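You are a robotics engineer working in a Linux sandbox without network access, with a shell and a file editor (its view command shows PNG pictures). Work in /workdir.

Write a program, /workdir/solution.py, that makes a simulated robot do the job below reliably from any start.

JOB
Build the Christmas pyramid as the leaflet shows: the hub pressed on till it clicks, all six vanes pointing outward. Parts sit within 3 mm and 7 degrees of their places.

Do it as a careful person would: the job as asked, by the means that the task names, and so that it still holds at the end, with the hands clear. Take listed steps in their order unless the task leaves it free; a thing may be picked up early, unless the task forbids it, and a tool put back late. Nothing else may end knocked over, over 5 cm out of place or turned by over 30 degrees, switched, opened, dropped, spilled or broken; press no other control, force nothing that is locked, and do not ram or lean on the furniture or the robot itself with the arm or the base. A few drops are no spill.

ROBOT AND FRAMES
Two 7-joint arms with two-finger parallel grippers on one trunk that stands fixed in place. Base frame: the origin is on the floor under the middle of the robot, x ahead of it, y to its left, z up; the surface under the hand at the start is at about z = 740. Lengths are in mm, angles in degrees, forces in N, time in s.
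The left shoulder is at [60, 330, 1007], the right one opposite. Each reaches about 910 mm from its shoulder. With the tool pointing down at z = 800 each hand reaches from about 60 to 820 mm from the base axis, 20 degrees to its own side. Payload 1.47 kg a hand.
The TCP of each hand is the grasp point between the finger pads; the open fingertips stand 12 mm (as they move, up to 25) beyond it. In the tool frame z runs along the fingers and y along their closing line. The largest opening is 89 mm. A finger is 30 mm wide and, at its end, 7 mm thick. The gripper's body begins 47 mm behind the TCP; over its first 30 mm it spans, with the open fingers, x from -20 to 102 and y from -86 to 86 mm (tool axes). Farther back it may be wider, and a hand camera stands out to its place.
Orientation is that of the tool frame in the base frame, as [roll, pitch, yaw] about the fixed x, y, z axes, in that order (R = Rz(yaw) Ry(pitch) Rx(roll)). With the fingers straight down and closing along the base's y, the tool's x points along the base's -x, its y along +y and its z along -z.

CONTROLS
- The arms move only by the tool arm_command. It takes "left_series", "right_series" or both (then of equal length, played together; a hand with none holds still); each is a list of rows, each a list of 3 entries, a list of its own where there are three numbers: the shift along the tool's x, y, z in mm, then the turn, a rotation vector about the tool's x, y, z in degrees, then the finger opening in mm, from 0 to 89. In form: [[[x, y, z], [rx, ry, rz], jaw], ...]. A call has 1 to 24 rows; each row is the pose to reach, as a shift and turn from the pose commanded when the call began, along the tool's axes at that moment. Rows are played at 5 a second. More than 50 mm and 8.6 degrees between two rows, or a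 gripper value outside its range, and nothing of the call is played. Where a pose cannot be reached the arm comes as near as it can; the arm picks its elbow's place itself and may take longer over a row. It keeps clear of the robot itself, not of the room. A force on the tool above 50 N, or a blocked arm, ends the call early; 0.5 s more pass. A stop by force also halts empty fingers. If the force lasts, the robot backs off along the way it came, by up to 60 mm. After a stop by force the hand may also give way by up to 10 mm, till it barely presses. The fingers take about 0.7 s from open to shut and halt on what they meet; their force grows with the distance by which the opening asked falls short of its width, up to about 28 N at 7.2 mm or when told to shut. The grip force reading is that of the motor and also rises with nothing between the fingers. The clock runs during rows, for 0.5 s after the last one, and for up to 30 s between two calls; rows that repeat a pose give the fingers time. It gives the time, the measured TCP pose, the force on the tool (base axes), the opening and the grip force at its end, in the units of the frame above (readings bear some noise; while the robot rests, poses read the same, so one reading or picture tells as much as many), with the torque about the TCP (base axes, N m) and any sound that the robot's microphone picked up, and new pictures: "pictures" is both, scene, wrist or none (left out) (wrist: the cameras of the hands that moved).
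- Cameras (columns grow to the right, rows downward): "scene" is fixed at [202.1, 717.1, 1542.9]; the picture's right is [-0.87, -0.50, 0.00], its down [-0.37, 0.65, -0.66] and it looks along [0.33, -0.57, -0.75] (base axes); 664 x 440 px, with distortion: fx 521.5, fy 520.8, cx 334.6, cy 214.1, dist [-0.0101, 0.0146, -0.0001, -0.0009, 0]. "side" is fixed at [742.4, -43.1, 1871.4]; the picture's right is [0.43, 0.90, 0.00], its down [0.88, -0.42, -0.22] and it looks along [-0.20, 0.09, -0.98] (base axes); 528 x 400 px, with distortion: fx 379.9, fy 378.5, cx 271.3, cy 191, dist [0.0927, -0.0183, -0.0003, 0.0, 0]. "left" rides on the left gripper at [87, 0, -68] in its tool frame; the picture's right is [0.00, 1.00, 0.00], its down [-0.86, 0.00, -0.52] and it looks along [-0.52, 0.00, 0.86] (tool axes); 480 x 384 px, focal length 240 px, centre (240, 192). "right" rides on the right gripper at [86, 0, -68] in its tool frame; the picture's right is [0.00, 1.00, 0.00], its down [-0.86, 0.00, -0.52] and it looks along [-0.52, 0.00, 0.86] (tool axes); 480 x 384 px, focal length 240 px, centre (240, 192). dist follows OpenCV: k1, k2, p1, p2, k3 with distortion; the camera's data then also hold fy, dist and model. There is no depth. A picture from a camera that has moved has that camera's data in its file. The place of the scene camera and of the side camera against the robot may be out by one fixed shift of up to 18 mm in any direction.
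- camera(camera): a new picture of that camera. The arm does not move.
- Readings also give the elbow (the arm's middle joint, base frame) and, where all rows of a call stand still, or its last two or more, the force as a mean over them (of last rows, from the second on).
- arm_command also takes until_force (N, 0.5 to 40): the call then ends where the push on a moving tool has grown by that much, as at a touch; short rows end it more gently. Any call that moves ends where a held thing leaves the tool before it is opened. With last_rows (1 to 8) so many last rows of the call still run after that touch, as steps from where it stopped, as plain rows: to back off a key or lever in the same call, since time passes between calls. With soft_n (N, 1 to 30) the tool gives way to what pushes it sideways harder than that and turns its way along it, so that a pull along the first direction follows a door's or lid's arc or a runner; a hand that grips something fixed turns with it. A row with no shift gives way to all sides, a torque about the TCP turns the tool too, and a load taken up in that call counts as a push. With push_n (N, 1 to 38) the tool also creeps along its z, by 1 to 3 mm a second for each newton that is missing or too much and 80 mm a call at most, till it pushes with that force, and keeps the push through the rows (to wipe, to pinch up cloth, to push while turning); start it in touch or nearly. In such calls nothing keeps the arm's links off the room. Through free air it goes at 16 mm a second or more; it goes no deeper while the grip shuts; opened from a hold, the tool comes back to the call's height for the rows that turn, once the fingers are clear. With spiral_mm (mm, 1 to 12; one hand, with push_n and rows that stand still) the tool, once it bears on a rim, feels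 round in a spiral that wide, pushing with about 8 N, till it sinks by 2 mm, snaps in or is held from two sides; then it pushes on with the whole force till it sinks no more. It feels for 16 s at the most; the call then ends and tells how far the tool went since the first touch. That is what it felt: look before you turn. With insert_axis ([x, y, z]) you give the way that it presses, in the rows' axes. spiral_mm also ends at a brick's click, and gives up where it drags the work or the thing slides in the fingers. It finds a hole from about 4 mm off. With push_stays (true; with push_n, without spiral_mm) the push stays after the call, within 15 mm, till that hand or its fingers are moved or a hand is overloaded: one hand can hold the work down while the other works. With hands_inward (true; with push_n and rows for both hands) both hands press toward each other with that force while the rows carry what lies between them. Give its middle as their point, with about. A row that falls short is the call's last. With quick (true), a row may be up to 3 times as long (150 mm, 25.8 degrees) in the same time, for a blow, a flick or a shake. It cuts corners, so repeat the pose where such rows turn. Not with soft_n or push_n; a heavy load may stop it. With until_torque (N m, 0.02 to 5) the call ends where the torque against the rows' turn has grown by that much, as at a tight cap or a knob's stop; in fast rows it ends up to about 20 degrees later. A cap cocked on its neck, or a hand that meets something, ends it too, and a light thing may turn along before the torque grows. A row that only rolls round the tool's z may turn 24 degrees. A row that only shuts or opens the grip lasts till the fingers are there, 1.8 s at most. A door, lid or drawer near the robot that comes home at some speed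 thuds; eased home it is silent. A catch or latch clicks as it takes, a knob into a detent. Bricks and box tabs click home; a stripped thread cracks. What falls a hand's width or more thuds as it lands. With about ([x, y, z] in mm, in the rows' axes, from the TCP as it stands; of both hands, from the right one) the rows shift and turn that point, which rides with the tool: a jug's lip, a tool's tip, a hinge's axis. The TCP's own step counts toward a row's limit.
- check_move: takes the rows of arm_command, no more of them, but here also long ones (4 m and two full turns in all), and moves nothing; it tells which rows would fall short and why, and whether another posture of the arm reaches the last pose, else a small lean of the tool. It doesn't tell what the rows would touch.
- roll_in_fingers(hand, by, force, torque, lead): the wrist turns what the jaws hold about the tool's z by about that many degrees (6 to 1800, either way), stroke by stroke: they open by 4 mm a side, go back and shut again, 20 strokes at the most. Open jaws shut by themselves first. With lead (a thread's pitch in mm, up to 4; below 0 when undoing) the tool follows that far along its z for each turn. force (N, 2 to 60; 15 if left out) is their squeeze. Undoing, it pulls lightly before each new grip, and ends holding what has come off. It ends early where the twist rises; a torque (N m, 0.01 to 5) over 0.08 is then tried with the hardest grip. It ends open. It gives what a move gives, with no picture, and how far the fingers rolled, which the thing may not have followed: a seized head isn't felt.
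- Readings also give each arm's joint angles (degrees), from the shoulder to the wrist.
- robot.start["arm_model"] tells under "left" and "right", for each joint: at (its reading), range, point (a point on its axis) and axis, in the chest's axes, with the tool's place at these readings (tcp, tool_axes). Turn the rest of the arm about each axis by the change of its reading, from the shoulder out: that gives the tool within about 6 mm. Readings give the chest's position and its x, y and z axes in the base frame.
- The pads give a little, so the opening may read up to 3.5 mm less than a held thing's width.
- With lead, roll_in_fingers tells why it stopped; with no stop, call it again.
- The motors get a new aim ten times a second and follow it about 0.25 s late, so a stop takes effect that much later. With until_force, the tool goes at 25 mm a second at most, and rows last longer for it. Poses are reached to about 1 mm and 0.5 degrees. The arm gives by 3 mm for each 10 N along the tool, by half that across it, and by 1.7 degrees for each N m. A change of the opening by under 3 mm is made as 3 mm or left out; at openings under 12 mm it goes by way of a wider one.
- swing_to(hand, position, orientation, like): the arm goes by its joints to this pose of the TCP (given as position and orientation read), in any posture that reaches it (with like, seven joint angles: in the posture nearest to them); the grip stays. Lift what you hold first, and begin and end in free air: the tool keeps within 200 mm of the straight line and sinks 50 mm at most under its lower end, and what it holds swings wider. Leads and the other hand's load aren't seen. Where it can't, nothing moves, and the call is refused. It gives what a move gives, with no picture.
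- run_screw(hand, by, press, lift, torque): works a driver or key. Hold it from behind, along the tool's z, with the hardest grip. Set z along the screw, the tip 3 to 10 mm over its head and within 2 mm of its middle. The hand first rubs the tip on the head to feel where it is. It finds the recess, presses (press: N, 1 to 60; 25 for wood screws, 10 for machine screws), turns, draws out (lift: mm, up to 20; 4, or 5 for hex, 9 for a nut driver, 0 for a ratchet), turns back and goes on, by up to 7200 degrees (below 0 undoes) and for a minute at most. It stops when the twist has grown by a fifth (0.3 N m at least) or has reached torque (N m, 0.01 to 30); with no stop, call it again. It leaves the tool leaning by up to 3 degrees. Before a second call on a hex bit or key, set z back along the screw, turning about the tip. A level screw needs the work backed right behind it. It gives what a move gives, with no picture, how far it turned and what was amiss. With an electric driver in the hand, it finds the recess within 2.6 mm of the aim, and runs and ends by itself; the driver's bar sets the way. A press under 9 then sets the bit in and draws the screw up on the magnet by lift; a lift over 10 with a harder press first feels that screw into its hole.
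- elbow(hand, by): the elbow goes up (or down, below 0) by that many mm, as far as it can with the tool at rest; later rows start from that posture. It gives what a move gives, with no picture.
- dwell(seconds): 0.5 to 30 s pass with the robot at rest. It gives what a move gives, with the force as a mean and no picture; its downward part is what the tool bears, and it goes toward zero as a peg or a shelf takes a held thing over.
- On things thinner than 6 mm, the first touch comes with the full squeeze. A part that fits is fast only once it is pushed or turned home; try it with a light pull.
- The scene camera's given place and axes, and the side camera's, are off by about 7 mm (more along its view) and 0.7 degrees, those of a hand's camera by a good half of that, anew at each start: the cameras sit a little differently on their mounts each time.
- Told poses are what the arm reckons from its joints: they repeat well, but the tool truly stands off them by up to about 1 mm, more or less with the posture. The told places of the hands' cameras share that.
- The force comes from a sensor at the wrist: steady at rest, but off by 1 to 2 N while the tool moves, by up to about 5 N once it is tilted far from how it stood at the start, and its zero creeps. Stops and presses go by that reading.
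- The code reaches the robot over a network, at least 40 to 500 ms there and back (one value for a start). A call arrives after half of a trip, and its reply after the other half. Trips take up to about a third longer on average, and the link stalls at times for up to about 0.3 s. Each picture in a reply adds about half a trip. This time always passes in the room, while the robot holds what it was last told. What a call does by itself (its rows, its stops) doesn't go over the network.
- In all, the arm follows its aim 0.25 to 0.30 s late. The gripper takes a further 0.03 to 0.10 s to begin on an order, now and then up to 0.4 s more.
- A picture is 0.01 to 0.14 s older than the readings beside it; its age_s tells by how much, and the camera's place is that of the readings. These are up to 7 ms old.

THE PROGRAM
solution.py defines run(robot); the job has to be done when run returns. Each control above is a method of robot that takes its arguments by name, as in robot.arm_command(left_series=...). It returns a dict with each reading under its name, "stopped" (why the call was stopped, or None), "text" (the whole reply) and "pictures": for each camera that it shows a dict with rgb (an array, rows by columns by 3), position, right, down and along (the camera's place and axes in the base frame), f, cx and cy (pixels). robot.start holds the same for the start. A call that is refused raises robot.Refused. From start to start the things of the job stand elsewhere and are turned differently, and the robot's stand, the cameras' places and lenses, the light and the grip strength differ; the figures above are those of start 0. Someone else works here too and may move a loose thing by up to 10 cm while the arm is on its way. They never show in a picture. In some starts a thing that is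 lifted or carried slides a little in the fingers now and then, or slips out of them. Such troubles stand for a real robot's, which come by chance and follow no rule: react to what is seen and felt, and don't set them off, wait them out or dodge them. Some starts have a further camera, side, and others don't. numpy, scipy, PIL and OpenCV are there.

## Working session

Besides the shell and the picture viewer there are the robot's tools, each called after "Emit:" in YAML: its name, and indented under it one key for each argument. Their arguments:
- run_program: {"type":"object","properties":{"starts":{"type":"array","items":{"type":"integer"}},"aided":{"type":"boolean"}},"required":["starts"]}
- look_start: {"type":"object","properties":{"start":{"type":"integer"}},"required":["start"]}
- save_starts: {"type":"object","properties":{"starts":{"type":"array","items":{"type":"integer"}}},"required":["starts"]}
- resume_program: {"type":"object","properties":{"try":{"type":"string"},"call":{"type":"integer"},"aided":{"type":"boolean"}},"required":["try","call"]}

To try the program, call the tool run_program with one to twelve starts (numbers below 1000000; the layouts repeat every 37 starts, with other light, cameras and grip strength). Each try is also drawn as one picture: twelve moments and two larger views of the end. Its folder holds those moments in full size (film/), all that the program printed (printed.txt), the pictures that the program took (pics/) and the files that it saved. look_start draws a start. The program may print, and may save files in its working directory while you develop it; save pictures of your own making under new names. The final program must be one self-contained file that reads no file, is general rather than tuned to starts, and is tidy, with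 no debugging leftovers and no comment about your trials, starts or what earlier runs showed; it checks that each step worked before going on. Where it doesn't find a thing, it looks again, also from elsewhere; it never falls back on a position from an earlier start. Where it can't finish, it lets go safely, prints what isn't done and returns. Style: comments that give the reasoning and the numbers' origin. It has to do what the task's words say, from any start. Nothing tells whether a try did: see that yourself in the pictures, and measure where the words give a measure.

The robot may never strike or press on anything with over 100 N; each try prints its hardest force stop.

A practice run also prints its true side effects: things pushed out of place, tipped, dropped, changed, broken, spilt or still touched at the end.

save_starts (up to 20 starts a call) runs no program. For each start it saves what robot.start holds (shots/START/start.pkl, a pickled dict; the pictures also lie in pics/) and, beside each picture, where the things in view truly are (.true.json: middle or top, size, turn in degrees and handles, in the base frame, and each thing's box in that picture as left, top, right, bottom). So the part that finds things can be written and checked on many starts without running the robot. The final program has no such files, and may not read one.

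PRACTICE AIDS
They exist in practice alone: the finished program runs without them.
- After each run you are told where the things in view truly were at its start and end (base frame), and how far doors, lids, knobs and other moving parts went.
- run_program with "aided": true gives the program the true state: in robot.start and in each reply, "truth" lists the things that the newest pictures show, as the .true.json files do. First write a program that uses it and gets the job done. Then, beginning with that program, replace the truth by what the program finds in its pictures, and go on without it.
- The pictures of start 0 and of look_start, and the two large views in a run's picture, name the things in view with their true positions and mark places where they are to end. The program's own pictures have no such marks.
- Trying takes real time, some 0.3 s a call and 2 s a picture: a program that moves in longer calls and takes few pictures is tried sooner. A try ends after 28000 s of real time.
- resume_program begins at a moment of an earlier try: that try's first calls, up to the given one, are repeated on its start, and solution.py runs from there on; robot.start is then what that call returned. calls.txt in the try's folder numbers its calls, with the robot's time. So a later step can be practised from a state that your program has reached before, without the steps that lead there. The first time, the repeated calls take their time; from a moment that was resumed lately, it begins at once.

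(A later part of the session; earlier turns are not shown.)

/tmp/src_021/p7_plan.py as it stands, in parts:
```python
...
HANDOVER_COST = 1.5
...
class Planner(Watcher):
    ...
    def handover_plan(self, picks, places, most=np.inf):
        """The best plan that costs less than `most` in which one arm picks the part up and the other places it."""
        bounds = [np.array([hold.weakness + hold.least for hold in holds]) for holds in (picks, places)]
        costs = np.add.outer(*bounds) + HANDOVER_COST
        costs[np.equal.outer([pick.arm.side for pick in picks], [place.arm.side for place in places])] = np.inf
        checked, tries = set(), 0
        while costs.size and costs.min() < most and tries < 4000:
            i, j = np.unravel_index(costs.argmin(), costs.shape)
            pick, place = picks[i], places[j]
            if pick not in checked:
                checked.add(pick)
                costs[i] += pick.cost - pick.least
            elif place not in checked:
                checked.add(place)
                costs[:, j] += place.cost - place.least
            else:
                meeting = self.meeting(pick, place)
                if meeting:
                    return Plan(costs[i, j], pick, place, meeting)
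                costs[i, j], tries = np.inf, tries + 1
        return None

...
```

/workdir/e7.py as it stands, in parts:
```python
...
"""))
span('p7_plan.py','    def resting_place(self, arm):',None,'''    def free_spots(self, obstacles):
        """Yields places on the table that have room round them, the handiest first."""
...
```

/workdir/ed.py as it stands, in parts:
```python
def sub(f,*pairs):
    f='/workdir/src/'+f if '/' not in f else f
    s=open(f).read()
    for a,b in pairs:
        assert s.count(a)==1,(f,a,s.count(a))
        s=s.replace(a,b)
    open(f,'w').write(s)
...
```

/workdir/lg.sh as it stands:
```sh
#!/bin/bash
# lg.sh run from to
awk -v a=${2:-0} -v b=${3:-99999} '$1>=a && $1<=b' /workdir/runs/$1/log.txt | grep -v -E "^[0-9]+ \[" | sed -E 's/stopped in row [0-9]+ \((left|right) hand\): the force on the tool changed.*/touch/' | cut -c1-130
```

Emit:
run_program:
  starts: [75,72,70,67,76,80,82,84,85,86,87,88]

```text
start 75: the program crashed; ended at 583 s after 416 calls; force stops 0; side effects: pyramid bridge is still touched; picture: runs/021_start75/film.png
truly, at the start (base frame, mm): pyramid base middle [716.0, -42.0, 760.0], turned -102.0 degrees; platter spindle middle [882.0, 252.0, 833.0], turned 71.0 degrees; little fir middle [606.0, 352.0, 770.0], turned 153.0 degrees; little fir middle [522.0, 164.0, 770.0], turned -160.0 degrees; little fir middle [746.0, 352.0, 770.0], turned -63.0 degrees; turned post middle [723.0, 210.0, 822.0], turned -90.0 degrees; turned post middle [723.0, 150.0, 822.0], turned -90.0 degrees; red bridge bar middle [562.0, -3.0, 748.0], turned -93.0 degrees; red candle middle [613.0, 270.0, 781.0], turned -90.0 degrees; red candle middle [613.0, 210.0, 781.0], turned -90.0 degrees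; red candle middle [613.0, 150.0, 781.0], turned -90.0 degrees; red candle middle [668.0, 270.0, 781.0], turned -90.0 degrees; wooden vane middle [872.0, -44.0, 749.0], turned 83.0 degrees; wooden vane middle [758.0, -205.0, 759.0], turned -166.0 degrees; wooden vane middle [914.0, -381.0, 749.0], turned -91.0 degrees; wooden vane middle [703.0, -387.0, 768.0], turned -90.0 degrees
truly, at the end (base frame, mm): pyramid base middle [716.0, -42.0, 760.0], turned -102.0 degrees; platter spindle middle [716.0, -42.0, 839.0], turned 76.0 degrees; little fir middle [694.0, -65.0, 801.0], turned 138.0 degrees; little fir middle [748.0, -49.0, 801.0], turned 171.0 degrees; little fir middle [707.0, -10.0, 801.0], turned -70.0 degrees; turned post middle [732.0, 30.0, 824.0], turned -59.0 degrees; turned post middle [701.0, -114.0, 824.0], turned -69.0 degrees; red bridge bar middle [563.0, -4.0, 798.0], turned -93.0 degrees; red candle middle [613.0, 270.0, 781.0], turned -90.0 degrees; red candle middle [613.0, 210.0, 781.0], turned -90.0 degrees; red candle middle [613.0, 150.0, 781.0], turned -90.0 degrees; red candle middle [668.0, 270.0, 781.0], turned -90.0 degrees; wooden vane middle [638.0, -263.0, 750.0], turned 60.0 degrees; wooden vane middle [758.0, -205.0, 759.0], turned -166.0 degrees; wooden vane middle [914.0, -381.0, 749.0], turned -91.0 degrees; wooden vane middle [703.0, -387.0, 768.0], turned -90.0 degrees
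Trying again: the spindle has slid in the fingers.
Traceback (most recent call last):
  File "solution.py", line 3162, in run
    _run(Recorder(robot))
    ~~~~^^^^^^^^^^^^^^^^^
  File "solution.py", line 3117, in run
    done = builder.build()
  File "solution.py", line 3090, in build
    if self.step():
       ~~~~~~~~~^^
  File "solution.py", line 3070, in step
    self.deliver(holder)
    ~~~~~~~~~~~~^^^^^^^^
  File "solution.py", line 3003, in deliver
    kind, plan = arm.held.kind, self.plan_from_hand(arm)
                                ~~~~~~~~~~~~~~~~~~~^^^^^
  File "solution.py", line 2301, in plan_from_hand
    plan = self.handover_plan([taken], self.places(part, seat, [self.other(arm)]), direct.cost)
  File "solution.py", line 2222, in handover_plan
    costs[np.equal.outer([pick.arm.side for pick in picks], [place.arm.side for place in places])] = np.inf
          ~~~~~~~~~~~~~~^^^^^^^^^^^^^^^^^^^^^^^^^^^^^^^^^^^^^^^^^^^^^^^^^^^^^^^^^^^^^^^^^^^^^^^^^
numpy._core._exceptions._UFuncNoLoopError: ufunc 'equal' did not contain a loop with signature matching types (<class 'numpy.dtypes.StrDType'>, <class 'numpy.dtypes.Float64DType'>) -> None

start 72: the program ran to its end; ended at 1407 s after 1084 calls; force stops 0; side effects: none; picture: runs/021_start72/film.png
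truly, at the start (base frame, mm): pyramid base middle [626.0, 36.0, 760.0], turned -82.0 degrees; platter spindle middle [678.0, 415.0, 833.0], turned 158.0 degrees; little fir middle [587.0, 450.0, 770.0], turned 89.0 degrees; little fir middle [394.0, 382.0, 770.0], turned 180.0 degrees; little fir middle [466.0, 455.0, 751.0], turned 7.0 degrees; turned post middle [573.0, 310.0, 822.0], turned -90.0 degrees; turned post middle [573.0, 250.0, 822.0], turned -90.0 degrees; red bridge bar middle [430.0, 66.0, 748.0], turned 77.0 degrees; red candle middle [463.0, 370.0, 781.0], turned -90.0 degrees; red candle middle [463.0, 310.0, 781.0], turned -90.0 degrees; red candle middle [463.0, 250.0, 781.0], turned -90.0 degrees; red candle middle [518.0, 370.0, 781.0], turned -90.0 degrees; wooden vane middle [504.0, -153.0, 760.0], turned 16.0 degrees; wooden vane middle [593.0, -190.0, 768.0], turned -93.0 degrees; wooden vane middle [869.0, -209.0, 749.0], turned 6.0 degrees; wooden vane middle [427.0, -245.0, 749.0], turned -92.0 degrees
truly, at the end (base frame, mm): pyramid base middle [626.0, 35.0, 760.0], turned -82.0 degrees; platter spindle middle [627.0, 36.0, 839.0], turned -23.0 degrees; little fir middle [659.0, 40.0, 801.0], turned 104.0 degrees; little fir middle [614.0, 5.0, 801.0], turned 53.0 degrees; little fir middle [607.0, 62.0, 801.0], turned -25.0 degrees; turned post middle [616.0, 108.0, 824.0], turned -96.0 degrees; turned post middle [637.0, -38.0, 824.0], turned -16.0 degrees; red bridge bar middle [627.0, 36.0, 892.0], turned 98.0 degrees; red candle middle [554.0, 90.0, 802.0], turned 165.0 degrees; red candle middle [572.0, -37.0, 802.0], turned 125.0 degrees; red candle middle [699.0, -19.0, 802.0], turned -96.0 degrees; red candle middle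 [681.0, 108.0, 802.0], turned -43.0 degrees; wooden vane middle [676.0, 72.0, 956.0], turned 36.0 degrees; wooden vane middle [682.0, 11.0, 956.0], turned -24.0 degrees; wooden vane middle [571.0, 61.0, 956.0], turned 156.0 degrees; wooden vane middle [577.0, 0.0, 956.0], turned -144.0 degrees
Trying again: the spindle is not where it was.
The pyramid is built.

start 70: the program ran to its end; ended at 1382 s after 1050 calls; force stops 0; side effects: none; picture: runs/021_start70/film.png
truly, at the start (base frame, mm): pyramid base middle [553.0, -64.0, 760.0], turned -84.0 degrees; platter spindle middle [429.0, 383.0, 833.0], turned -102.0 degrees; little fir middle [631.0, 364.0, 770.0], turned 93.0 degrees; little fir middle [445.0, 80.0, 770.0], turned -174.0 degrees; little fir middle [362.0, 140.0, 770.0], turned 80.0 degrees; turned post middle [558.0, 205.0, 822.0], turned -91.0 degrees; turned post middle [558.0, 145.0, 822.0], turned -91.0 degrees; red bridge bar middle [407.0, -45.0, 748.0], turned 80.0 degrees; red candle middle [449.0, 266.0, 781.0], turned -91.0 degrees; red candle middle [448.0, 206.0, 781.0], turned -91.0 degrees; red candle middle [448.0, 146.0, 781.0], turned -91.0 degrees; red candle middle [504.0, 266.0, 781.0], turned -91.0 degrees; wooden vane middle [533.0, -230.0, 760.0], turned -6.0 degrees; wooden vane middle [783.0, -258.0, 749.0], turned 99.0 degrees; wooden vane middle [703.0, -116.0, 749.0], turned 115.0 degrees; wooden vane middle [420.0, -324.0, 749.0], turned -162.0 degrees
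truly, at the end (base frame, mm): pyramid base middle [553.0, -64.0, 760.0], turned -84.0 degrees; platter spindle middle [554.0, -64.0, 839.0], turned 97.0 degrees; little fir middle [541.0, -94.0, 801.0], turned 120.0 degrees; little fir middle [586.0, -60.0, 801.0], turned 168.0 degrees; little fir middle [534.0, -38.0, 801.0], turned -131.0 degrees; turned post middle [546.0, 10.0, 824.0], turned -90.0 degrees; turned post middle [561.0, -137.0, 824.0], turned -115.0 degrees; red bridge bar middle [554.0, -64.0, 892.0], turned 96.0 degrees; red candle middle [484.0, -7.0, 802.0], turned 169.0 degrees; red candle middle [611.0, 6.0, 802.0], turned -80.0 degrees; red candle middle [624.0, -121.0, 802.0], turned -28.0 degrees; red candle middle [496.0, -134.0, 802.0], turned 127.0 degrees; wooden vane middle [604.0, -28.0, 956.0], turned 36.0 degrees; wooden vane middle [499.0, -39.0, 956.0], turned 156.0 degrees; wooden vane middle [505.0, -100.0, 956.0], turned -144.0 degrees; wooden vane middle [547.0, -3.0, 956.0], turned 96.0 degrees
Trying again: the vane has slid in the fingers.
The pyramid is built.

start 67: the program ran to its end; ended at 1609 s after 1032 calls; force stops 0; side effects: none; picture: runs/021_start67/film.png
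truly, at the start (base frame, mm): pyramid base middle [641.0, 0.0, 760.0], turned -61.0 degrees; platter spindle middle [738.0, 427.0, 825.0], turned 49.0 degrees; little fir middle [405.0, 292.0, 770.0], turned -31.0 degrees; little fir middle [552.0, 417.0, 770.0], turned 177.0 degrees; little fir middle [433.0, 94.0, 770.0], turned 141.0 degrees; turned post middle [598.0, 262.0, 822.0], turned -83.0 degrees; turned post middle [605.0, 202.0, 822.0], turned -83.0 degrees; red bridge bar middle [434.0, -27.0, 748.0], turned -115.0 degrees; red candle middle [481.0, 308.0, 781.0], turned -83.0 degrees; red candle middle [489.0, 248.0, 781.0], turned -83.0 degrees; red candle middle [496.0, 189.0, 781.0], turned -83.0 degrees; red candle middle [536.0, 315.0, 781.0], turned -83.0 degrees; wooden vane middle [447.0, -362.0, 749.0], turned -155.0 degrees; wooden vane middle [745.0, -186.0, 749.0], turned 96.0 degrees; wooden vane middle [810.0, -289.0, 749.0], turned 124.0 degrees; wooden vane middle [657.0, -438.0, 750.0], turned -13.0 degrees
truly, at the end (base frame, mm): pyramid base middle [641.0, 0.0, 760.0], turned -61.0 degrees; platter spindle middle [641.0, 0.0, 839.0], turned -2.0 degrees; little fir middle [640.0, -33.0, 801.0], turned -58.0 degrees; little fir middle [613.0, 17.0, 801.0], turned -109.0 degrees; little fir middle [670.0, 15.0, 801.0], turned -173.0 degrees; turned post middle [606.0, 65.0, 824.0], turned -93.0 degrees; turned post middle [677.0, -65.0, 824.0], turned -118.0 degrees; red bridge bar middle [641.0, 0.0, 892.0], turned -62.0 degrees; red candle middle [554.0, 25.0, 802.0], turned -147.0 degrees; red candle middle [728.0, -25.0, 802.0], turned 24.0 degrees; red candle middle [616.0, -87.0, 802.0], turned 90.0 degrees; red candle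 middle [666.0, 86.0, 802.0], turned -69.0 degrees; wooden vane middle [611.0, 53.0, 956.0], turned 119.0 degrees; wooden vane middle [580.0, 1.0, 956.0], turned 179.0 degrees; wooden vane middle [609.0, -52.0, 956.0], turned -121.0 degrees; wooden vane middle [670.0, -54.0, 956.0], turned -61.0 degrees
The pyramid is built.

start 76: the program ran to its end; ended at 1743 s after 1056 calls; force stops 0; side effects: none; picture: runs/021_start76/film.png
truly, at the start (base frame, mm): pyramid base middle [538.0, -6.0, 760.0], turned 158.0 degrees; platter spindle middle [644.0, 280.0, 833.0], turned 78.0 degrees; little fir middle [357.0, -134.0, 770.0], turned -145.0 degrees; little fir middle [347.0, 374.0, 770.0], turned -14.0 degrees; little fir middle [710.0, 190.0, 770.0], turned -10.0 degrees; turned post middle [483.0, 236.0, 822.0], turned -95.0 degrees; turned post middle [478.0, 176.0, 822.0], turned -95.0 degrees; red bridge bar middle [328.0, 32.0, 748.0], turned -64.0 degrees; red candle middle [379.0, 305.0, 781.0], turned -95.0 degrees; red candle middle [374.0, 245.0, 781.0], turned -95.0 degrees; red candle middle [368.0, 185.0, 781.0], turned -95.0 degrees; red candle middle [434.0, 300.0, 781.0], turned -95.0 degrees; wooden vane middle [453.0, -257.0, 768.0], turned -90.0 degrees; wooden vane middle [676.0, -417.0, 749.0], turned -171.0 degrees; wooden vane middle [583.0, -257.0, 768.0], turned -90.0 degrees; wooden vane middle [347.0, -404.0, 749.0], turned -136.0 degrees
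truly, at the end (base frame, mm): pyramid base middle [538.0, -6.0, 760.0], turned 158.0 degrees; platter spindle middle [538.0, -6.0, 839.0], turned 158.0 degrees; little fir middle [558.0, -32.0, 801.0], turned 138.0 degrees; little fir middle [550.0, 25.0, 801.0], turned 37.0 degrees; little fir middle [505.0, -11.0, 801.0], turned 15.0 degrees; turned post middle [469.0, 21.0, 824.0], turned -130.0 degrees; turned post middle [607.0, -34.0, 824.0], turned -47.0 degrees; red bridge bar middle [538.0, -6.0, 892.0], turned -21.0 degrees; red candle middle [502.0, 77.0, 802.0], turned 8.0 degrees; red candle middle [574.0, -89.0, 802.0], turned 58.0 degrees; red candle middle [621.0, 30.0, 802.0], turned -68.0 degrees; red candle middle [454.0, -42.0, 802.0], turned -106.0 degrees; wooden vane middle [595.0, -29.0, 956.0], turned -22.0 degrees; wooden vane middle [529.0, 54.0, 956.0], turned 98.0 degrees; wooden vane middle [586.0, 32.0, 956.0], turned 38.0 degrees; wooden vane middle [490.0, -44.0, 956.0], turned -142.0 degrees
Trying again: the spindle is not where it was.
The pyramid is built.

start 80: the program ran to its end; ended at 1348 s after 1048 calls; force stops 0; side effects: none; picture: runs/021_start80/film.png
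truly, at the start (base frame, mm): pyramid base middle [654.0, -28.0, 760.0], turned -86.0 degrees; platter spindle middle [586.0, 436.0, 833.0], turned 56.0 degrees; little fir middle [458.0, 54.0, 770.0], turned 22.0 degrees; little fir middle [383.0, 260.0, 751.0], turned -85.0 degrees; little fir middle [385.0, 154.0, 770.0], turned 178.0 degrees; turned post middle [573.0, 260.0, 822.0], turned -90.0 degrees; turned post middle [573.0, 200.0, 822.0], turned -90.0 degrees; red bridge bar middle [413.0, -97.0, 748.0], turned -69.0 degrees; red candle middle [463.0, 320.0, 781.0], turned -90.0 degrees; red candle middle [463.0, 260.0, 781.0], turned -90.0 degrees; red candle middle [463.0, 200.0, 781.0], turned -90.0 degrees; red candle middle [518.0, 320.0, 781.0], turned -90.0 degrees; wooden vane middle [553.0, -207.0, 768.0], turned -90.0 degrees; wooden vane middle [618.0, -207.0, 768.0], turned -90.0 degrees; wooden vane middle [683.0, -207.0, 768.0], turned -90.0 degrees; wooden vane middle [484.0, -308.0, 749.0], turned -97.0 degrees
truly, at the end (base frame, mm): pyramid base middle [654.0, -28.0, 760.0], turned -86.0 degrees; platter spindle middle [654.0, -28.0, 839.0], turned -22.0 degrees; little fir middle [687.0, -24.0, 801.0], turned -53.0 degrees; little fir middle [634.0, -2.0, 801.0], turned 12.0 degrees; little fir middle [642.0, -58.0, 801.0], turned -97.0 degrees; turned post middle [659.0, -102.0, 824.0], turned 121.0 degrees; turned post middle [649.0, 46.0, 824.0], turned -106.0 degrees; red bridge bar middle [654.0, -28.0, 892.0], turned -86.0 degrees; red candle middle [586.0, 31.0, 802.0], turned 179.0 degrees; red candle middle [714.0, 40.0, 802.0], turned -5.0 degrees; red candle middle [722.0, -87.0, 802.0], turned -110.0 degrees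; red candle middle [595.0, -96.0, 802.0], turned 77.0 degrees; wooden vane middle [711.0, -52.0, 956.0], turned -23.0 degrees; wooden vane middle [704.0, 9.0, 956.0], turned 37.0 degrees; wooden vane middle [661.0, -89.0, 956.0], turned -83.0 degrees; wooden vane middle [598.0, -3.0, 956.0], turned 157.0 degrees
The pyramid is built.

start 82: the program ran to its end; ended at 1554 s after 1148 calls; force stops 0; side effects: none; picture: runs/021_start82/film.png
truly, at the start (base frame, mm): pyramid base middle [622.0, 41.0, 760.0], turned -79.0 degrees; platter spindle middle [794.0, 314.0, 833.0], turned -156.0 degrees; little fir middle [619.0, 420.0, 770.0], turned 90.0 degrees; little fir middle [809.0, 191.0, 770.0], turned -124.0 degrees; little fir middle [623.0, 378.0, 770.0], turned 121.0 degrees; turned post middle [623.0, 260.0, 822.0], turned -90.0 degrees; turned post middle [623.0, 200.0, 822.0], turned -90.0 degrees; red bridge bar middle [440.0, 166.0, 748.0], turned -91.0 degrees; red candle middle [513.0, 320.0, 781.0], turned -90.0 degrees; red candle middle [513.0, 260.0, 781.0], turned -90.0 degrees; red candle middle [513.0, 200.0, 781.0], turned -90.0 degrees; red candle middle [568.0, 320.0, 781.0], turned -90.0 degrees; wooden vane middle [467.0, -273.0, 749.0], turned 13.0 degrees; wooden vane middle [799.0, 72.0, 749.0], turned -67.0 degrees; wooden vane middle [799.0, -103.0, 749.0], turned -60.0 degrees; wooden vane middle [492.0, -393.0, 749.0], turned 149.0 degrees
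truly, at the end (base frame, mm): pyramid base middle [622.0, 41.0, 760.0], turned -79.0 degrees; platter spindle middle [622.0, 41.0, 839.0], turned -138.0 degrees; little fir middle [654.0, 48.0, 801.0], turned 67.0 degrees; little fir middle [612.0, 10.0, 801.0], turned -66.0 degrees; little fir middle [600.0, 65.0, 801.0], turned -62.0 degrees; turned post middle [608.0, 113.0, 824.0], turned -101.0 degrees; turned post middle [637.0, -31.0, 824.0], turned -112.0 degrees; red bridge bar middle [623.0, 40.0, 892.0], turned -79.0 degrees; red candle middle [547.0, 91.0, 802.0], turned 174.0 degrees; red candle middle [572.0, -34.0, 802.0], turned 119.0 degrees; red candle middle [698.0, -9.0, 802.0], turned 35.0 degrees; red candle middle [672.0, 116.0, 802.0], turned 102.0 degrees; wooden vane middle [611.0, 101.0, 956.0], turned 101.0 degrees; wooden vane middle [565.0, 61.0, 956.0], turned 161.0 degrees; wooden vane middle [680.0, 21.0, 956.0], turned -19.0 degrees; wooden vane middle [634.0, -19.0, 956.0], turned -79.0 degrees
The pyramid is built.

start 84: the program ran to its end; ended at 1814 s after 1083 calls; force stops 0; side effects: none; picture: runs/021_start84/film.png
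truly, at the start (base frame, mm): pyramid base middle [560.0, 43.0, 760.0], turned 89.0 degrees; platter spindle middle [595.0, 427.0, 833.0], turned 113.0 degrees; little fir middle [408.0, 417.0, 770.0], turned 95.0 degrees; little fir middle [357.0, 142.0, 770.0], turned -138.0 degrees; little fir middle [719.0, 164.0, 770.0], turned -123.0 degrees; turned post middle [527.0, 284.0, 822.0], turned -88.0 degrees; turned post middle [529.0, 224.0, 822.0], turned -88.0 degrees; red bridge bar middle [409.0, -4.0, 748.0], turned -107.0 degrees; red candle middle [415.0, 340.0, 781.0], turned -88.0 degrees; red candle middle [417.0, 280.0, 781.0], turned -88.0 degrees; red candle middle [419.0, 220.0, 781.0], turned -88.0 degrees; red candle middle [470.0, 342.0, 781.0], turned -88.0 degrees; wooden vane middle [477.0, -229.0, 760.0], turned -37.0 degrees; wooden vane middle [814.0, -355.0, 749.0], turned -23.0 degrees; wooden vane middle [697.0, 33.0, 749.0], turned 104.0 degrees; wooden vane middle [362.0, -281.0, 749.0], turned -58.0 degrees
truly, at the end (base frame, mm): pyramid base middle [561.0, 43.0, 760.0], turned 89.0 degrees; platter spindle middle [561.0, 43.0, 839.0], turned 88.0 degrees; little fir middle [546.0, 72.0, 801.0], turned -142.0 degrees; little fir middle [543.0, 15.0, 801.0], turned 153.0 degrees; little fir middle [594.0, 42.0, 801.0], turned -78.0 degrees; turned post middle [562.0, 117.0, 824.0], turned -95.0 degrees; turned post middle [560.0, -31.0, 824.0], turned -111.0 degrees; red bridge bar middle [561.0, 43.0, 892.0], turned -91.0 degrees; red candle middle [496.0, -21.0, 802.0], turned 142.0 degrees; red candle middle [497.0, 108.0, 802.0], turned 118.0 degrees; red candle middle [624.0, -21.0, 802.0], turned -101.0 degrees; red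 candle middle [625.0, 106.0, 802.0], turned -109.0 degrees; wooden vane middle [612.0, 9.0, 956.0], turned -33.0 degrees; wooden vane middle [506.0, 15.0, 956.0], turned -153.0 degrees; wooden vane middle [564.0, 104.0, 956.0], turned 87.0 degrees; wooden vane middle [510.0, 76.0, 956.0], turned 147.0 degrees
Trying again: the right arm was stopped on its way: stopped (right hand): the held thing left the tool; the commanded pose is now the measured one.
The pyramid is built.

start 85: the program ran to its end; ended at 1658 s after 1029 calls; force stops 0; side effects: none; picture: runs/021_start85/film.png
truly, at the start (base frame, mm): pyramid base middle [530.0, 46.0, 760.0], turned -90.0 degrees; platter spindle middle [579.0, 449.0, 833.0], turned -36.0 degrees; little fir middle [396.0, 185.0, 770.0], turned 3.0 degrees; little fir middle [307.0, 379.0, 770.0], turned -14.0 degrees; little fir middle [279.0, 299.0, 751.0], turned -95.0 degrees; turned post middle [485.0, 335.0, 822.0], turned -98.0 degrees; turned post middle [477.0, 276.0, 822.0], turned -98.0 degrees; red bridge bar middle [329.0, 10.0, 748.0], turned 80.0 degrees; red candle middle [384.0, 409.0, 781.0], turned -98.0 degrees; red candle middle [376.0, 350.0, 781.0], turned -98.0 degrees; red candle middle [368.0, 290.0, 781.0], turned -98.0 degrees; red candle middle [439.0, 402.0, 781.0], turned -98.0 degrees; wooden vane middle [428.0, -109.0, 759.0], turned 36.0 degrees; wooden vane middle [605.0, 192.0, 749.0], turned 4.0 degrees; wooden vane middle [618.0, -95.0, 749.0], turned -30.0 degrees; wooden vane middle [353.0, -340.0, 749.0], turned -54.0 degrees
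truly, at the end (base frame, mm): pyramid base middle [530.0, 46.0, 760.0], turned -90.0 degrees; platter spindle middle [531.0, 46.0, 839.0], turned -30.0 degrees; little fir middle [563.0, 46.0, 801.0], turned -21.0 degrees; little fir middle [514.0, 74.0, 801.0], turned -95.0 degrees; little fir middle [514.0, 17.0, 801.0], turned 26.0 degrees; turned post middle [530.0, 120.0, 824.0], turned -117.0 degrees; turned post middle [531.0, -28.0, 824.0], turned -142.0 degrees; red bridge bar middle [531.0, 46.0, 892.0], turned 90.0 degrees; red candle middle [467.0, -18.0, 802.0], turned 111.0 degrees; red candle middle [466.0, 110.0, 802.0], turned 145.0 degrees; red candle middle [594.0, 110.0, 802.0], turned -46.0 degrees; red candle middle [594.0, -18.0, 802.0], turned -50.0 degrees; wooden vane middle [583.0, 79.0, 956.0], turned 33.0 degrees; wooden vane middle [477.0, 74.0, 956.0], turned 153.0 degrees; wooden vane middle [480.0, 13.0, 956.0], turned -147.0 degrees; wooden vane middle [535.0, -15.0, 956.0], turned -87.0 degrees
The pyramid is built.

start 86: the program ran to its end; ended at 1958 s after 1146 calls; force stops 0; side effects: none; picture: runs/021_start86/film.png
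truly, at the start (base frame, mm): pyramid base middle [552.0, 126.0, 760.0], turned 3.0 degrees; platter spindle middle [660.0, 360.0, 838.0], turned -90.0 degrees; little fir middle [610.0, 502.0, 770.0], turned 36.0 degrees; little fir middle [705.0, 68.0, 770.0], turned -91.0 degrees; little fir middle [589.0, 247.0, 770.0], turned 91.0 degrees; turned post middle [573.0, 360.0, 822.0], turned -90.0 degrees; turned post middle [573.0, 300.0, 822.0], turned -90.0 degrees; red bridge bar middle [418.0, 157.0, 748.0], turned -93.0 degrees; red candle middle [463.0, 420.0, 781.0], turned -90.0 degrees; red candle middle [463.0, 360.0, 781.0], turned -90.0 degrees; red candle middle [463.0, 300.0, 781.0], turned -90.0 degrees; red candle middle [518.0, 420.0, 781.0], turned -90.0 degrees; wooden vane middle [847.0, -178.0, 749.0], turned -103.0 degrees; wooden vane middle [595.0, -19.0, 749.0], turned -46.0 degrees; wooden vane middle [711.0, -53.0, 760.0], turned -166.0 degrees; wooden vane middle [553.0, -237.0, 768.0], turned -90.0 degrees
truly, at the end (base frame, mm): pyramid base middle [552.0, 126.0, 760.0], turned 3.0 degrees; platter spindle middle [552.0, 125.0, 839.0], turned -117.0 degrees; little fir middle [523.0, 140.0, 802.0], turned -43.0 degrees; little fir middle [554.0, 93.0, 801.0], turned -34.0 degrees; little fir middle [579.0, 144.0, 801.0], turned 176.0 degrees; turned post middle [478.0, 122.0, 824.0], turned -120.0 degrees; turned post middle [626.0, 129.0, 824.0], turned -115.0 degrees; red bridge bar middle [552.0, 125.0, 892.0], turned 3.0 degrees; red candle middle [491.0, 59.0, 802.0], turned 171.0 degrees; red candle middle [485.0, 186.0, 802.0], turned -5.0 degrees; red candle middle [619.0, 64.0, 802.0], turned 180.0 degrees; red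 candle middle [612.0, 193.0, 802.0], turned -21.0 degrees; wooden vane middle [521.0, 176.0, 957.0], turned 122.0 degrees; wooden vane middle [492.0, 122.0, 956.0], turned -178.0 degrees; wooden vane middle [525.0, 70.0, 956.0], turned -118.0 degrees; wooden vane middle [586.0, 73.0, 955.0], turned -58.0 degrees
Trying again: the fingers met something on their way to the bar.
Trying again: the bar is not where it was.
The pyramid is built.

start 87: the program ran to its end; ended at 1523 s after 1046 calls; force stops 0; side effects: none; picture: runs/021_start87/film.png
truly, at the start (base frame, mm): pyramid base middle [565.0, -132.0, 760.0], turned -87.0 degrees; platter spindle middle [528.0, 302.0, 833.0], turned -100.0 degrees; little fir middle [466.0, 33.0, 770.0], turned -52.0 degrees; little fir middle [336.0, 67.0, 770.0], turned -13.0 degrees; little fir middle [569.0, 21.0, 770.0], turned -137.0 degrees; turned post middle [523.0, 160.0, 822.0], turned -90.0 degrees; turned post middle [523.0, 100.0, 822.0], turned -90.0 degrees; red bridge bar middle [391.0, -65.0, 748.0], turned -87.0 degrees; red candle middle [413.0, 220.0, 781.0], turned -90.0 degrees; red candle middle [413.0, 160.0, 781.0], turned -90.0 degrees; red candle middle [413.0, 100.0, 781.0], turned -90.0 degrees; red candle middle [468.0, 220.0, 781.0], turned -90.0 degrees; wooden vane middle [450.0, -378.0, 749.0], turned -87.0 degrees; wooden vane middle [699.0, -334.0, 750.0], turned 84.0 degrees; wooden vane middle [551.0, -518.0, 760.0], turned 72.0 degrees; wooden vane middle [593.0, -295.0, 760.0], turned -121.0 degrees
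truly, at the end (base frame, mm): pyramid base middle [565.0, -132.0, 760.0], turned -87.0 degrees; platter spindle middle [565.0, -132.0, 839.0], turned 94.0 degrees; little fir middle [547.0, -105.0, 801.0], turned -66.0 degrees; little fir middle [551.0, -162.0, 801.0], turned -97.0 degrees; little fir middle [598.0, -130.0, 801.0], turned -150.0 degrees; turned post middle [561.0, -58.0, 824.0], turned -119.0 degrees; turned post middle [569.0, -206.0, 824.0], turned -143.0 degrees; red bridge bar middle [565.0, -133.0, 892.0], turned -87.0 degrees; red candle middle [504.0, -199.0, 802.0], turned 154.0 degrees; red candle middle [626.0, -66.0, 802.0], turned 176.0 degrees; red candle middle [632.0, -193.0, 802.0], turned -176.0 degrees; red candle middle [498.0, -72.0, 802.0], turned 67.0 degrees; wooden vane middle [514.0, -99.0, 956.0], turned 148.0 degrees; wooden vane middle [563.0, -193.0, 956.0], turned -92.0 degrees; wooden vane middle [619.0, -104.0, 956.0], turned 28.0 degrees; wooden vane middle [617.0, -165.0, 956.0], turned -32.0 degrees
The pyramid is built.

start 88: the program ran to its end; ended at 1518 s after 1066 calls; force stops 0; side effects: none; picture: runs/021_start88/film.png
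truly, at the start (base frame, mm): pyramid base middle [531.0, 39.0, 760.0], turned -89.0 degrees; platter spindle middle [623.0, 230.0, 833.0], turned 176.0 degrees; little fir middle [696.0, 36.0, 770.0], turned -138.0 degrees; little fir middle [522.0, 193.0, 770.0], turned -124.0 degrees; little fir middle [735.0, 217.0, 770.0], turned 36.0 degrees; turned post middle [539.0, 326.0, 822.0], turned -90.0 degrees; turned post middle [539.0, 266.0, 822.0], turned -90.0 degrees; red bridge bar middle [328.0, 98.0, 748.0], turned 95.0 degrees; red candle middle [429.0, 386.0, 781.0], turned -90.0 degrees; red candle middle [429.0, 326.0, 781.0], turned -90.0 degrees; red candle middle [429.0, 266.0, 781.0], turned -90.0 degrees; red candle middle [484.0, 386.0, 781.0], turned -90.0 degrees; wooden vane middle [690.0, -294.0, 750.0], turned 61.0 degrees; wooden vane middle [384.0, 71.0, 749.0], turned 76.0 degrees; wooden vane middle [678.0, -114.0, 760.0], turned 151.0 degrees; wooden vane middle [389.0, -245.0, 749.0], turned 165.0 degrees
truly, at the end (base frame, mm): pyramid base middle [531.0, 39.0, 760.0], turned -89.0 degrees; platter spindle middle [531.0, 39.0, 839.0], turned -148.0 degrees; little fir middle [513.0, 67.0, 801.0], turned -168.0 degrees; little fir middle [564.0, 40.0, 801.0], turned -37.0 degrees; little fir middle [515.0, 10.0, 801.0], turned 5.0 degrees; turned post middle [530.0, 113.0, 824.0], turned -91.0 degrees; turned post middle [532.0, -35.0, 824.0], turned -115.0 degrees; red bridge bar middle [531.0, 40.0, 892.0], turned 91.0 degrees; red candle middle [466.0, 102.0, 802.0], turned 124.0 degrees; red candle middle [468.0, -26.0, 802.0], turned 143.0 degrees; red candle middle [596.0, -23.0, 802.0], turned -60.0 degrees; red candle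 middle [594.0, 104.0, 802.0], turned -113.0 degrees; wooden vane middle [531.0, 100.0, 956.0], turned 89.0 degrees; wooden vane middle [530.0, -22.0, 956.0], turned -91.0 degrees; wooden vane middle [583.0, 8.0, 956.0], turned -31.0 degrees; wooden vane middle [477.0, 9.0, 956.0], turned -151.0 degrees
The pyramid is built.
```

```bash
cd /workdir && export OMP_NUM_THREADS=1 OPENBLAS_NUM_THREADS=1; grep -H -E "MISHAP|STRAYED|preset parks|LAY|lay_down|nudge|tamp|rescue|drag " runs/021_*/log.txt | sed 's/runs.021_//; s/.log.txt//' | cut -c1-140; ./lg.sh 021_start75 400 420; n=$(grep -m1 MISHAP runs/021_start84/log.txt | cut -d' ' -f1); ./lg.sh 021_start84 $((n-25)) $((n+30))
```

```text
start70:919 MISHAP the vane has slid in the fingers
start72:42 MISHAP the spindle is not where it was
start72:708 preset parks [19. 16. 15. 13. 10. 6. 1.]
start75:35 rescue vane rw9l-50t37(1.8,1.5) [873. -44. 750.]
start75:50 lay_down at [ 640. -306. 750.]
start75:96 MISHAP the spindle has slid in the fingers
start76:42 MISHAP the spindle is not where it was
start76:689 preset parks [18. 16. 14. 13. 11. 6. 2.]
start84:789 STRAYED left [-23. 60. 31. 73. 63. 111. 0.] [ 14. -4. -23. -1. 15. 11. -3.]
start84:970 MISHAP the right arm was stopped on its way: stopped (right hand): the held thing left the tool; the commanded pose is now the m
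start86:362 MISHAP the fingers met something on their way to the bar
start86:382 MISHAP the bar is not where it was
404 confirm bar merit 0.95 moved 0.8
408 confirm bar merit 0.92 moved 0.5
411 reach_in short 0.2 [ 0.1 -0.5 -0.1]
412 pinch width 28.0 of 28.0 [ 0.2 -0.7 0. ]
416 held merit 0.91 [-0. 0.1 -0.2 0.6 -0. -0.1] width 28.0
946 work [0.91 0.86] unsure 0.34 0.35 slip [-0.3 -0.1 0.1 0.4 0.4 0.5] h 0.4
951 seated merit 0.88 [-0. 0.4 0.2] [-0.4 3.1 -0.2]
951 vane t=1585 cpu 145 5.2 rw9l100t15(0.8,0.8)=>lw2l50t68(1.1,1.0) [ 815. -355. 750.] tilt 86
957 confirm vane merit 0.85 moved 0.9
960 confirm vane merit 0.91 moved 1.8
963 reach_in short 0.5 [0.3 1. 0.8]
964 pinch width 9.4 of 8.8 [0.3 1.1 0.9]
968 held merit 0.86 [-0.6 0.3 -0.2 -0.2 0.2 0.1] width 9.4
968 deliver 3.6 rw9l100t15(0.0,0.0)=>lw2l50t68(1.1,1.0)
970 ! r stopped (right hand): the held thing left the tool; the commanded pose is now the measured
970 MISHAP the right arm was stopped on its way: stopped (right hand): the held thing left the tool; the commanded pose is now the
970 search ['vane'] [ 828.2 -317.94 836.29]
985 refind base 0.67 1045 [0.6 0.2]
985 rotor 0.64 -> 0.64 65 [1.8 1.2]
985 found; missing []
985 vane t=1649 cpu 153 5.2 rw2l-180t40(1.5,0.4)=>lw6l10t10(0.3,1.5) [ 815. -364. 749.] tilt 86
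989 confirm vane merit 0.91 moved 0.7
992 confirm vane merit 0.87 moved 0.7
995 reach_in short 0.4 [0.2 1. 0.8]
996 pinch width 2.5 of 2.4 [0.2 1. 0.7]
1000 held merit 0.74 [-0.2 -0.1 -0.1 0.2 -0.1 -0.2] width 2.5
1000 deliver 3.3 rw2l-180t39(0.0,0.0)=>lw6l10t10(0.3,1.5)
```

```bash
cd /workdir && export OMP_NUM_THREADS=1 OPENBLAS_NUM_THREADS=1 && python - <<'E'
from ed import *
sub('p7_plan.py',
("""        bounds = [np.array([hold.weakness + hold.least for hold in holds]) for holds in (picks, places)]
        costs = np.add.outer(*bounds) + HANDOVER_COST
        costs[np.equal.outer([pick.arm.side for pick in picks], [place.arm.side for place in places])] = np.inf
""","""        bounds = [np.array([hold.weakness + hold.least for hold in holds]) for holds in (picks, places)]
        lefts = [np.array([hold.arm.side == 'left' for hold in holds], bool) for holds in (picks, places)]
        costs = np.where(np.equal.outer(*lefts), np.inf, np.add.outer(*bounds) + HANDOVER_COST)
"""))
E
cat fake.py; sed -n 1,25p t5.py; cat rec.py; ls worlds | tr '\n' ' '
```

```text
from dev import *
class Fake:
    class Refused(Exception): pass
    def __init__(s,start):
        s.start=start;s.state={k:v for k,v in start.items() if k not in('pictures','arm_model')};s.ch={a:Chain(start,a) for a in('left','right')};s.n=0;s.t=0;s.verbose=0
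    def T(s,a): return pose(s.state[a+'_position'],Rotation.from_euler('xyz',s.state[a+'_orientation'],degrees=True).as_matrix())
    def set(s,a,T,like):
        q,c=s.ch[a].solve(T,like,30)
        if not np.isfinite(c[0]): print('FAKE: unreachable',a,T[:3,3])
        s.state[a+'_position']=T[:3,3].tolist();s.state[a+'_orientation']=Rotation.from_matrix(T[:3,:3]).as_euler('xyz',degrees=True).tolist();s.state[a+'_joint angles']=q[0].tolist()
    def swing_to(s,hand,position,orientation,like):
        s.t+=max(1.4,np.abs(np.array(like)-s.state[hand+'_joint angles']).max()/45)+.5;s.n+=1
        s.set(hand,pose(position,Rotation.from_euler('xyz',orientation,degrees=True).as_matrix()),like)
        if s.verbose: print('swing',hand,np.round(position),np.round(like))
        return dict(s.state)
    def arm_command(s,**k):
        for a in('left','right'):
            if a+'_series' in k:
                r=k[a+'_series'][-1];s.set(a,s.T(a)@pose(r[0],turn(r[1])[:3,:3]),s.state[a+'_joint angles']);s.state[a+'_width']=r[2];s.t+=len(k[a+'_series'])/5+.8
        s.n+=1
        return dict(s.state)
    def camera(s,camera): s.t+=2;s.n+=1;return dict(pictures={camera:s.start['pictures'][camera]})
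from rp import *
from fake import Fake
def world(i):
    run=[r for r in glob.glob('runs/0*') if int(r.split('start')[1])%37==i and os.path.exists(r+'/rec.pkl')][0]
    start=unpack(pickle.load(open(run+'/rec.pkl','rb'))[2]);m=Builder(Fake(start));w=pickle.load(open(f'worlds/{i}.pkl','rb'))
    m.things=[Thing(k,a) for k,a in w['things']];m.table=w['table'];m.lowest=TABLE;m.wall=m.table[1,0]-10
    for a in m.arms: a.joints=m.home(a)
    return m
def sh(h): return f"{h.arm.side[0]}w{h.grip.width:.0f}l{h.lean}t{angle(h.end.tool[:3,2],-Z):.0f}({h.weakness:.1f},{h.cost:.1f})"
def show(p):
    return f"{p.cost:.1f} "+(sh(p.pick)+'=>' if p.meeting else '')+sh(p.place)
def skip(m,kind):
    while m.free_seats(kind):
        parts=[t for t in m.all_of(kind) if not t.seat];s=m.free_seats(kind)[0]
        if not parts: parts=[Thing(kind,np.eye(4))];m.things+=parts
        parts[0].at=m.seat_pose(s);parts[0].seat=s
if __name__=='__main__':
  for i in map(int,sys.argv[2:]):
    m=world(i)
    for kind in ORDER:
        o=[]
        if kind in sys.argv[1] or sys.argv[1]=='all':
          while m.free_seats(kind):
            parts=[t for t in m.all_of(kind) if not t.seat];t0=time.time()
            if not parts: o.append('MISSING');break


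# ---- development recorder ----
import pickle as _pickle, time as _time, sys as _sys
np.set_printoptions(precision=2, suppress=True, linewidth=200)
_logf = []
def log(*a):
    if not _logf: _logf.extend([open('log.txt', 'w'), open('states.pkl', 'wb')])
    if not _M: return
    m = _M[-1]; n = getattr(m.robot, 'n', 0)
    print(n, ' '.join(' '.join(str(x) for x in a).split()), file=_logf[0], flush=True)
    _pickle.dump(dict(n=n, label=str(a[0]), things=[(t.kind, t.at, SEATS.index(t.seat) if t.seat else None) for t in m.things], table=m.table,
                      arms=[(b.mount.at, b.joints, b.at, b.width, m.things.index(b.held) if b.held in m.things else None) for b in m.arms]), _logf[1]); _logf[1].flush()
_M = []
_init = Mover.__init__
def _i(s, robot): _init(s, robot); _M.append(s)
Mover.__init__ = _i
def _sh(h): return f"{h.arm.side[0]}w{h.grip.width:.0f}l{h.lean}t{angle(h.end.tool[:3,2],-Z):.0f}({h.weakness:.1f},{h.cost:.1f})"
def show(p): return f"{p.cost:.1f} "+_sh(p.pick)+('=>' if p.meeting else '-')+_sh(p.place)
class Recorder:
    def __init__(s, robot):
        s.r = robot; s.start = robot.start; s.Refused = robot.Refused; s.f = open('rec.pkl', 'wb'); s.n = 0; s.t = 0
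        s.put(('start', {}, robot.start))
    def put(s, x):
        n, k, r = x
        if isinstance(r, dict):
            r = dict(r); r['pictures'] = {c: {**p, 'rgb': cv2.imencode('.png', p['rgb'])[1]} for c, p in (r.get('pictures') or {}).items() if c in ('left', 'right')}
        _pickle.dump((n, k, r, _time.process_time()), s.f); s.f.flush()
    def __getattr__(s, name):
        def call(**k):
            s.n += 1
            try: r = getattr(s.r, name)(**k)
            except s.Refused as e:
                s.put((name, k, str(e))); raise
            s.t = r.get('t', s.t); s.put((name, k, r)); return r
        return call
_run = run
def run(robot):
    _run(Recorder(robot))
0.pkl 1.pkl 10.pkl 11.pkl 12.pkl 13.pkl 14.pkl 15.pkl 16.pkl 17.pkl 18.pkl 19.pkl 2.pkl 20.pkl 21.pkl 22.pkl 23.pkl 25.pkl 3.pkl 30.pkl 31.pkl 32.pkl 33.pkl 34.pkl 35.pkl 36.pkl 4.pkl 5.pkl 6.pkl 7.pkl 8.pkl 
```

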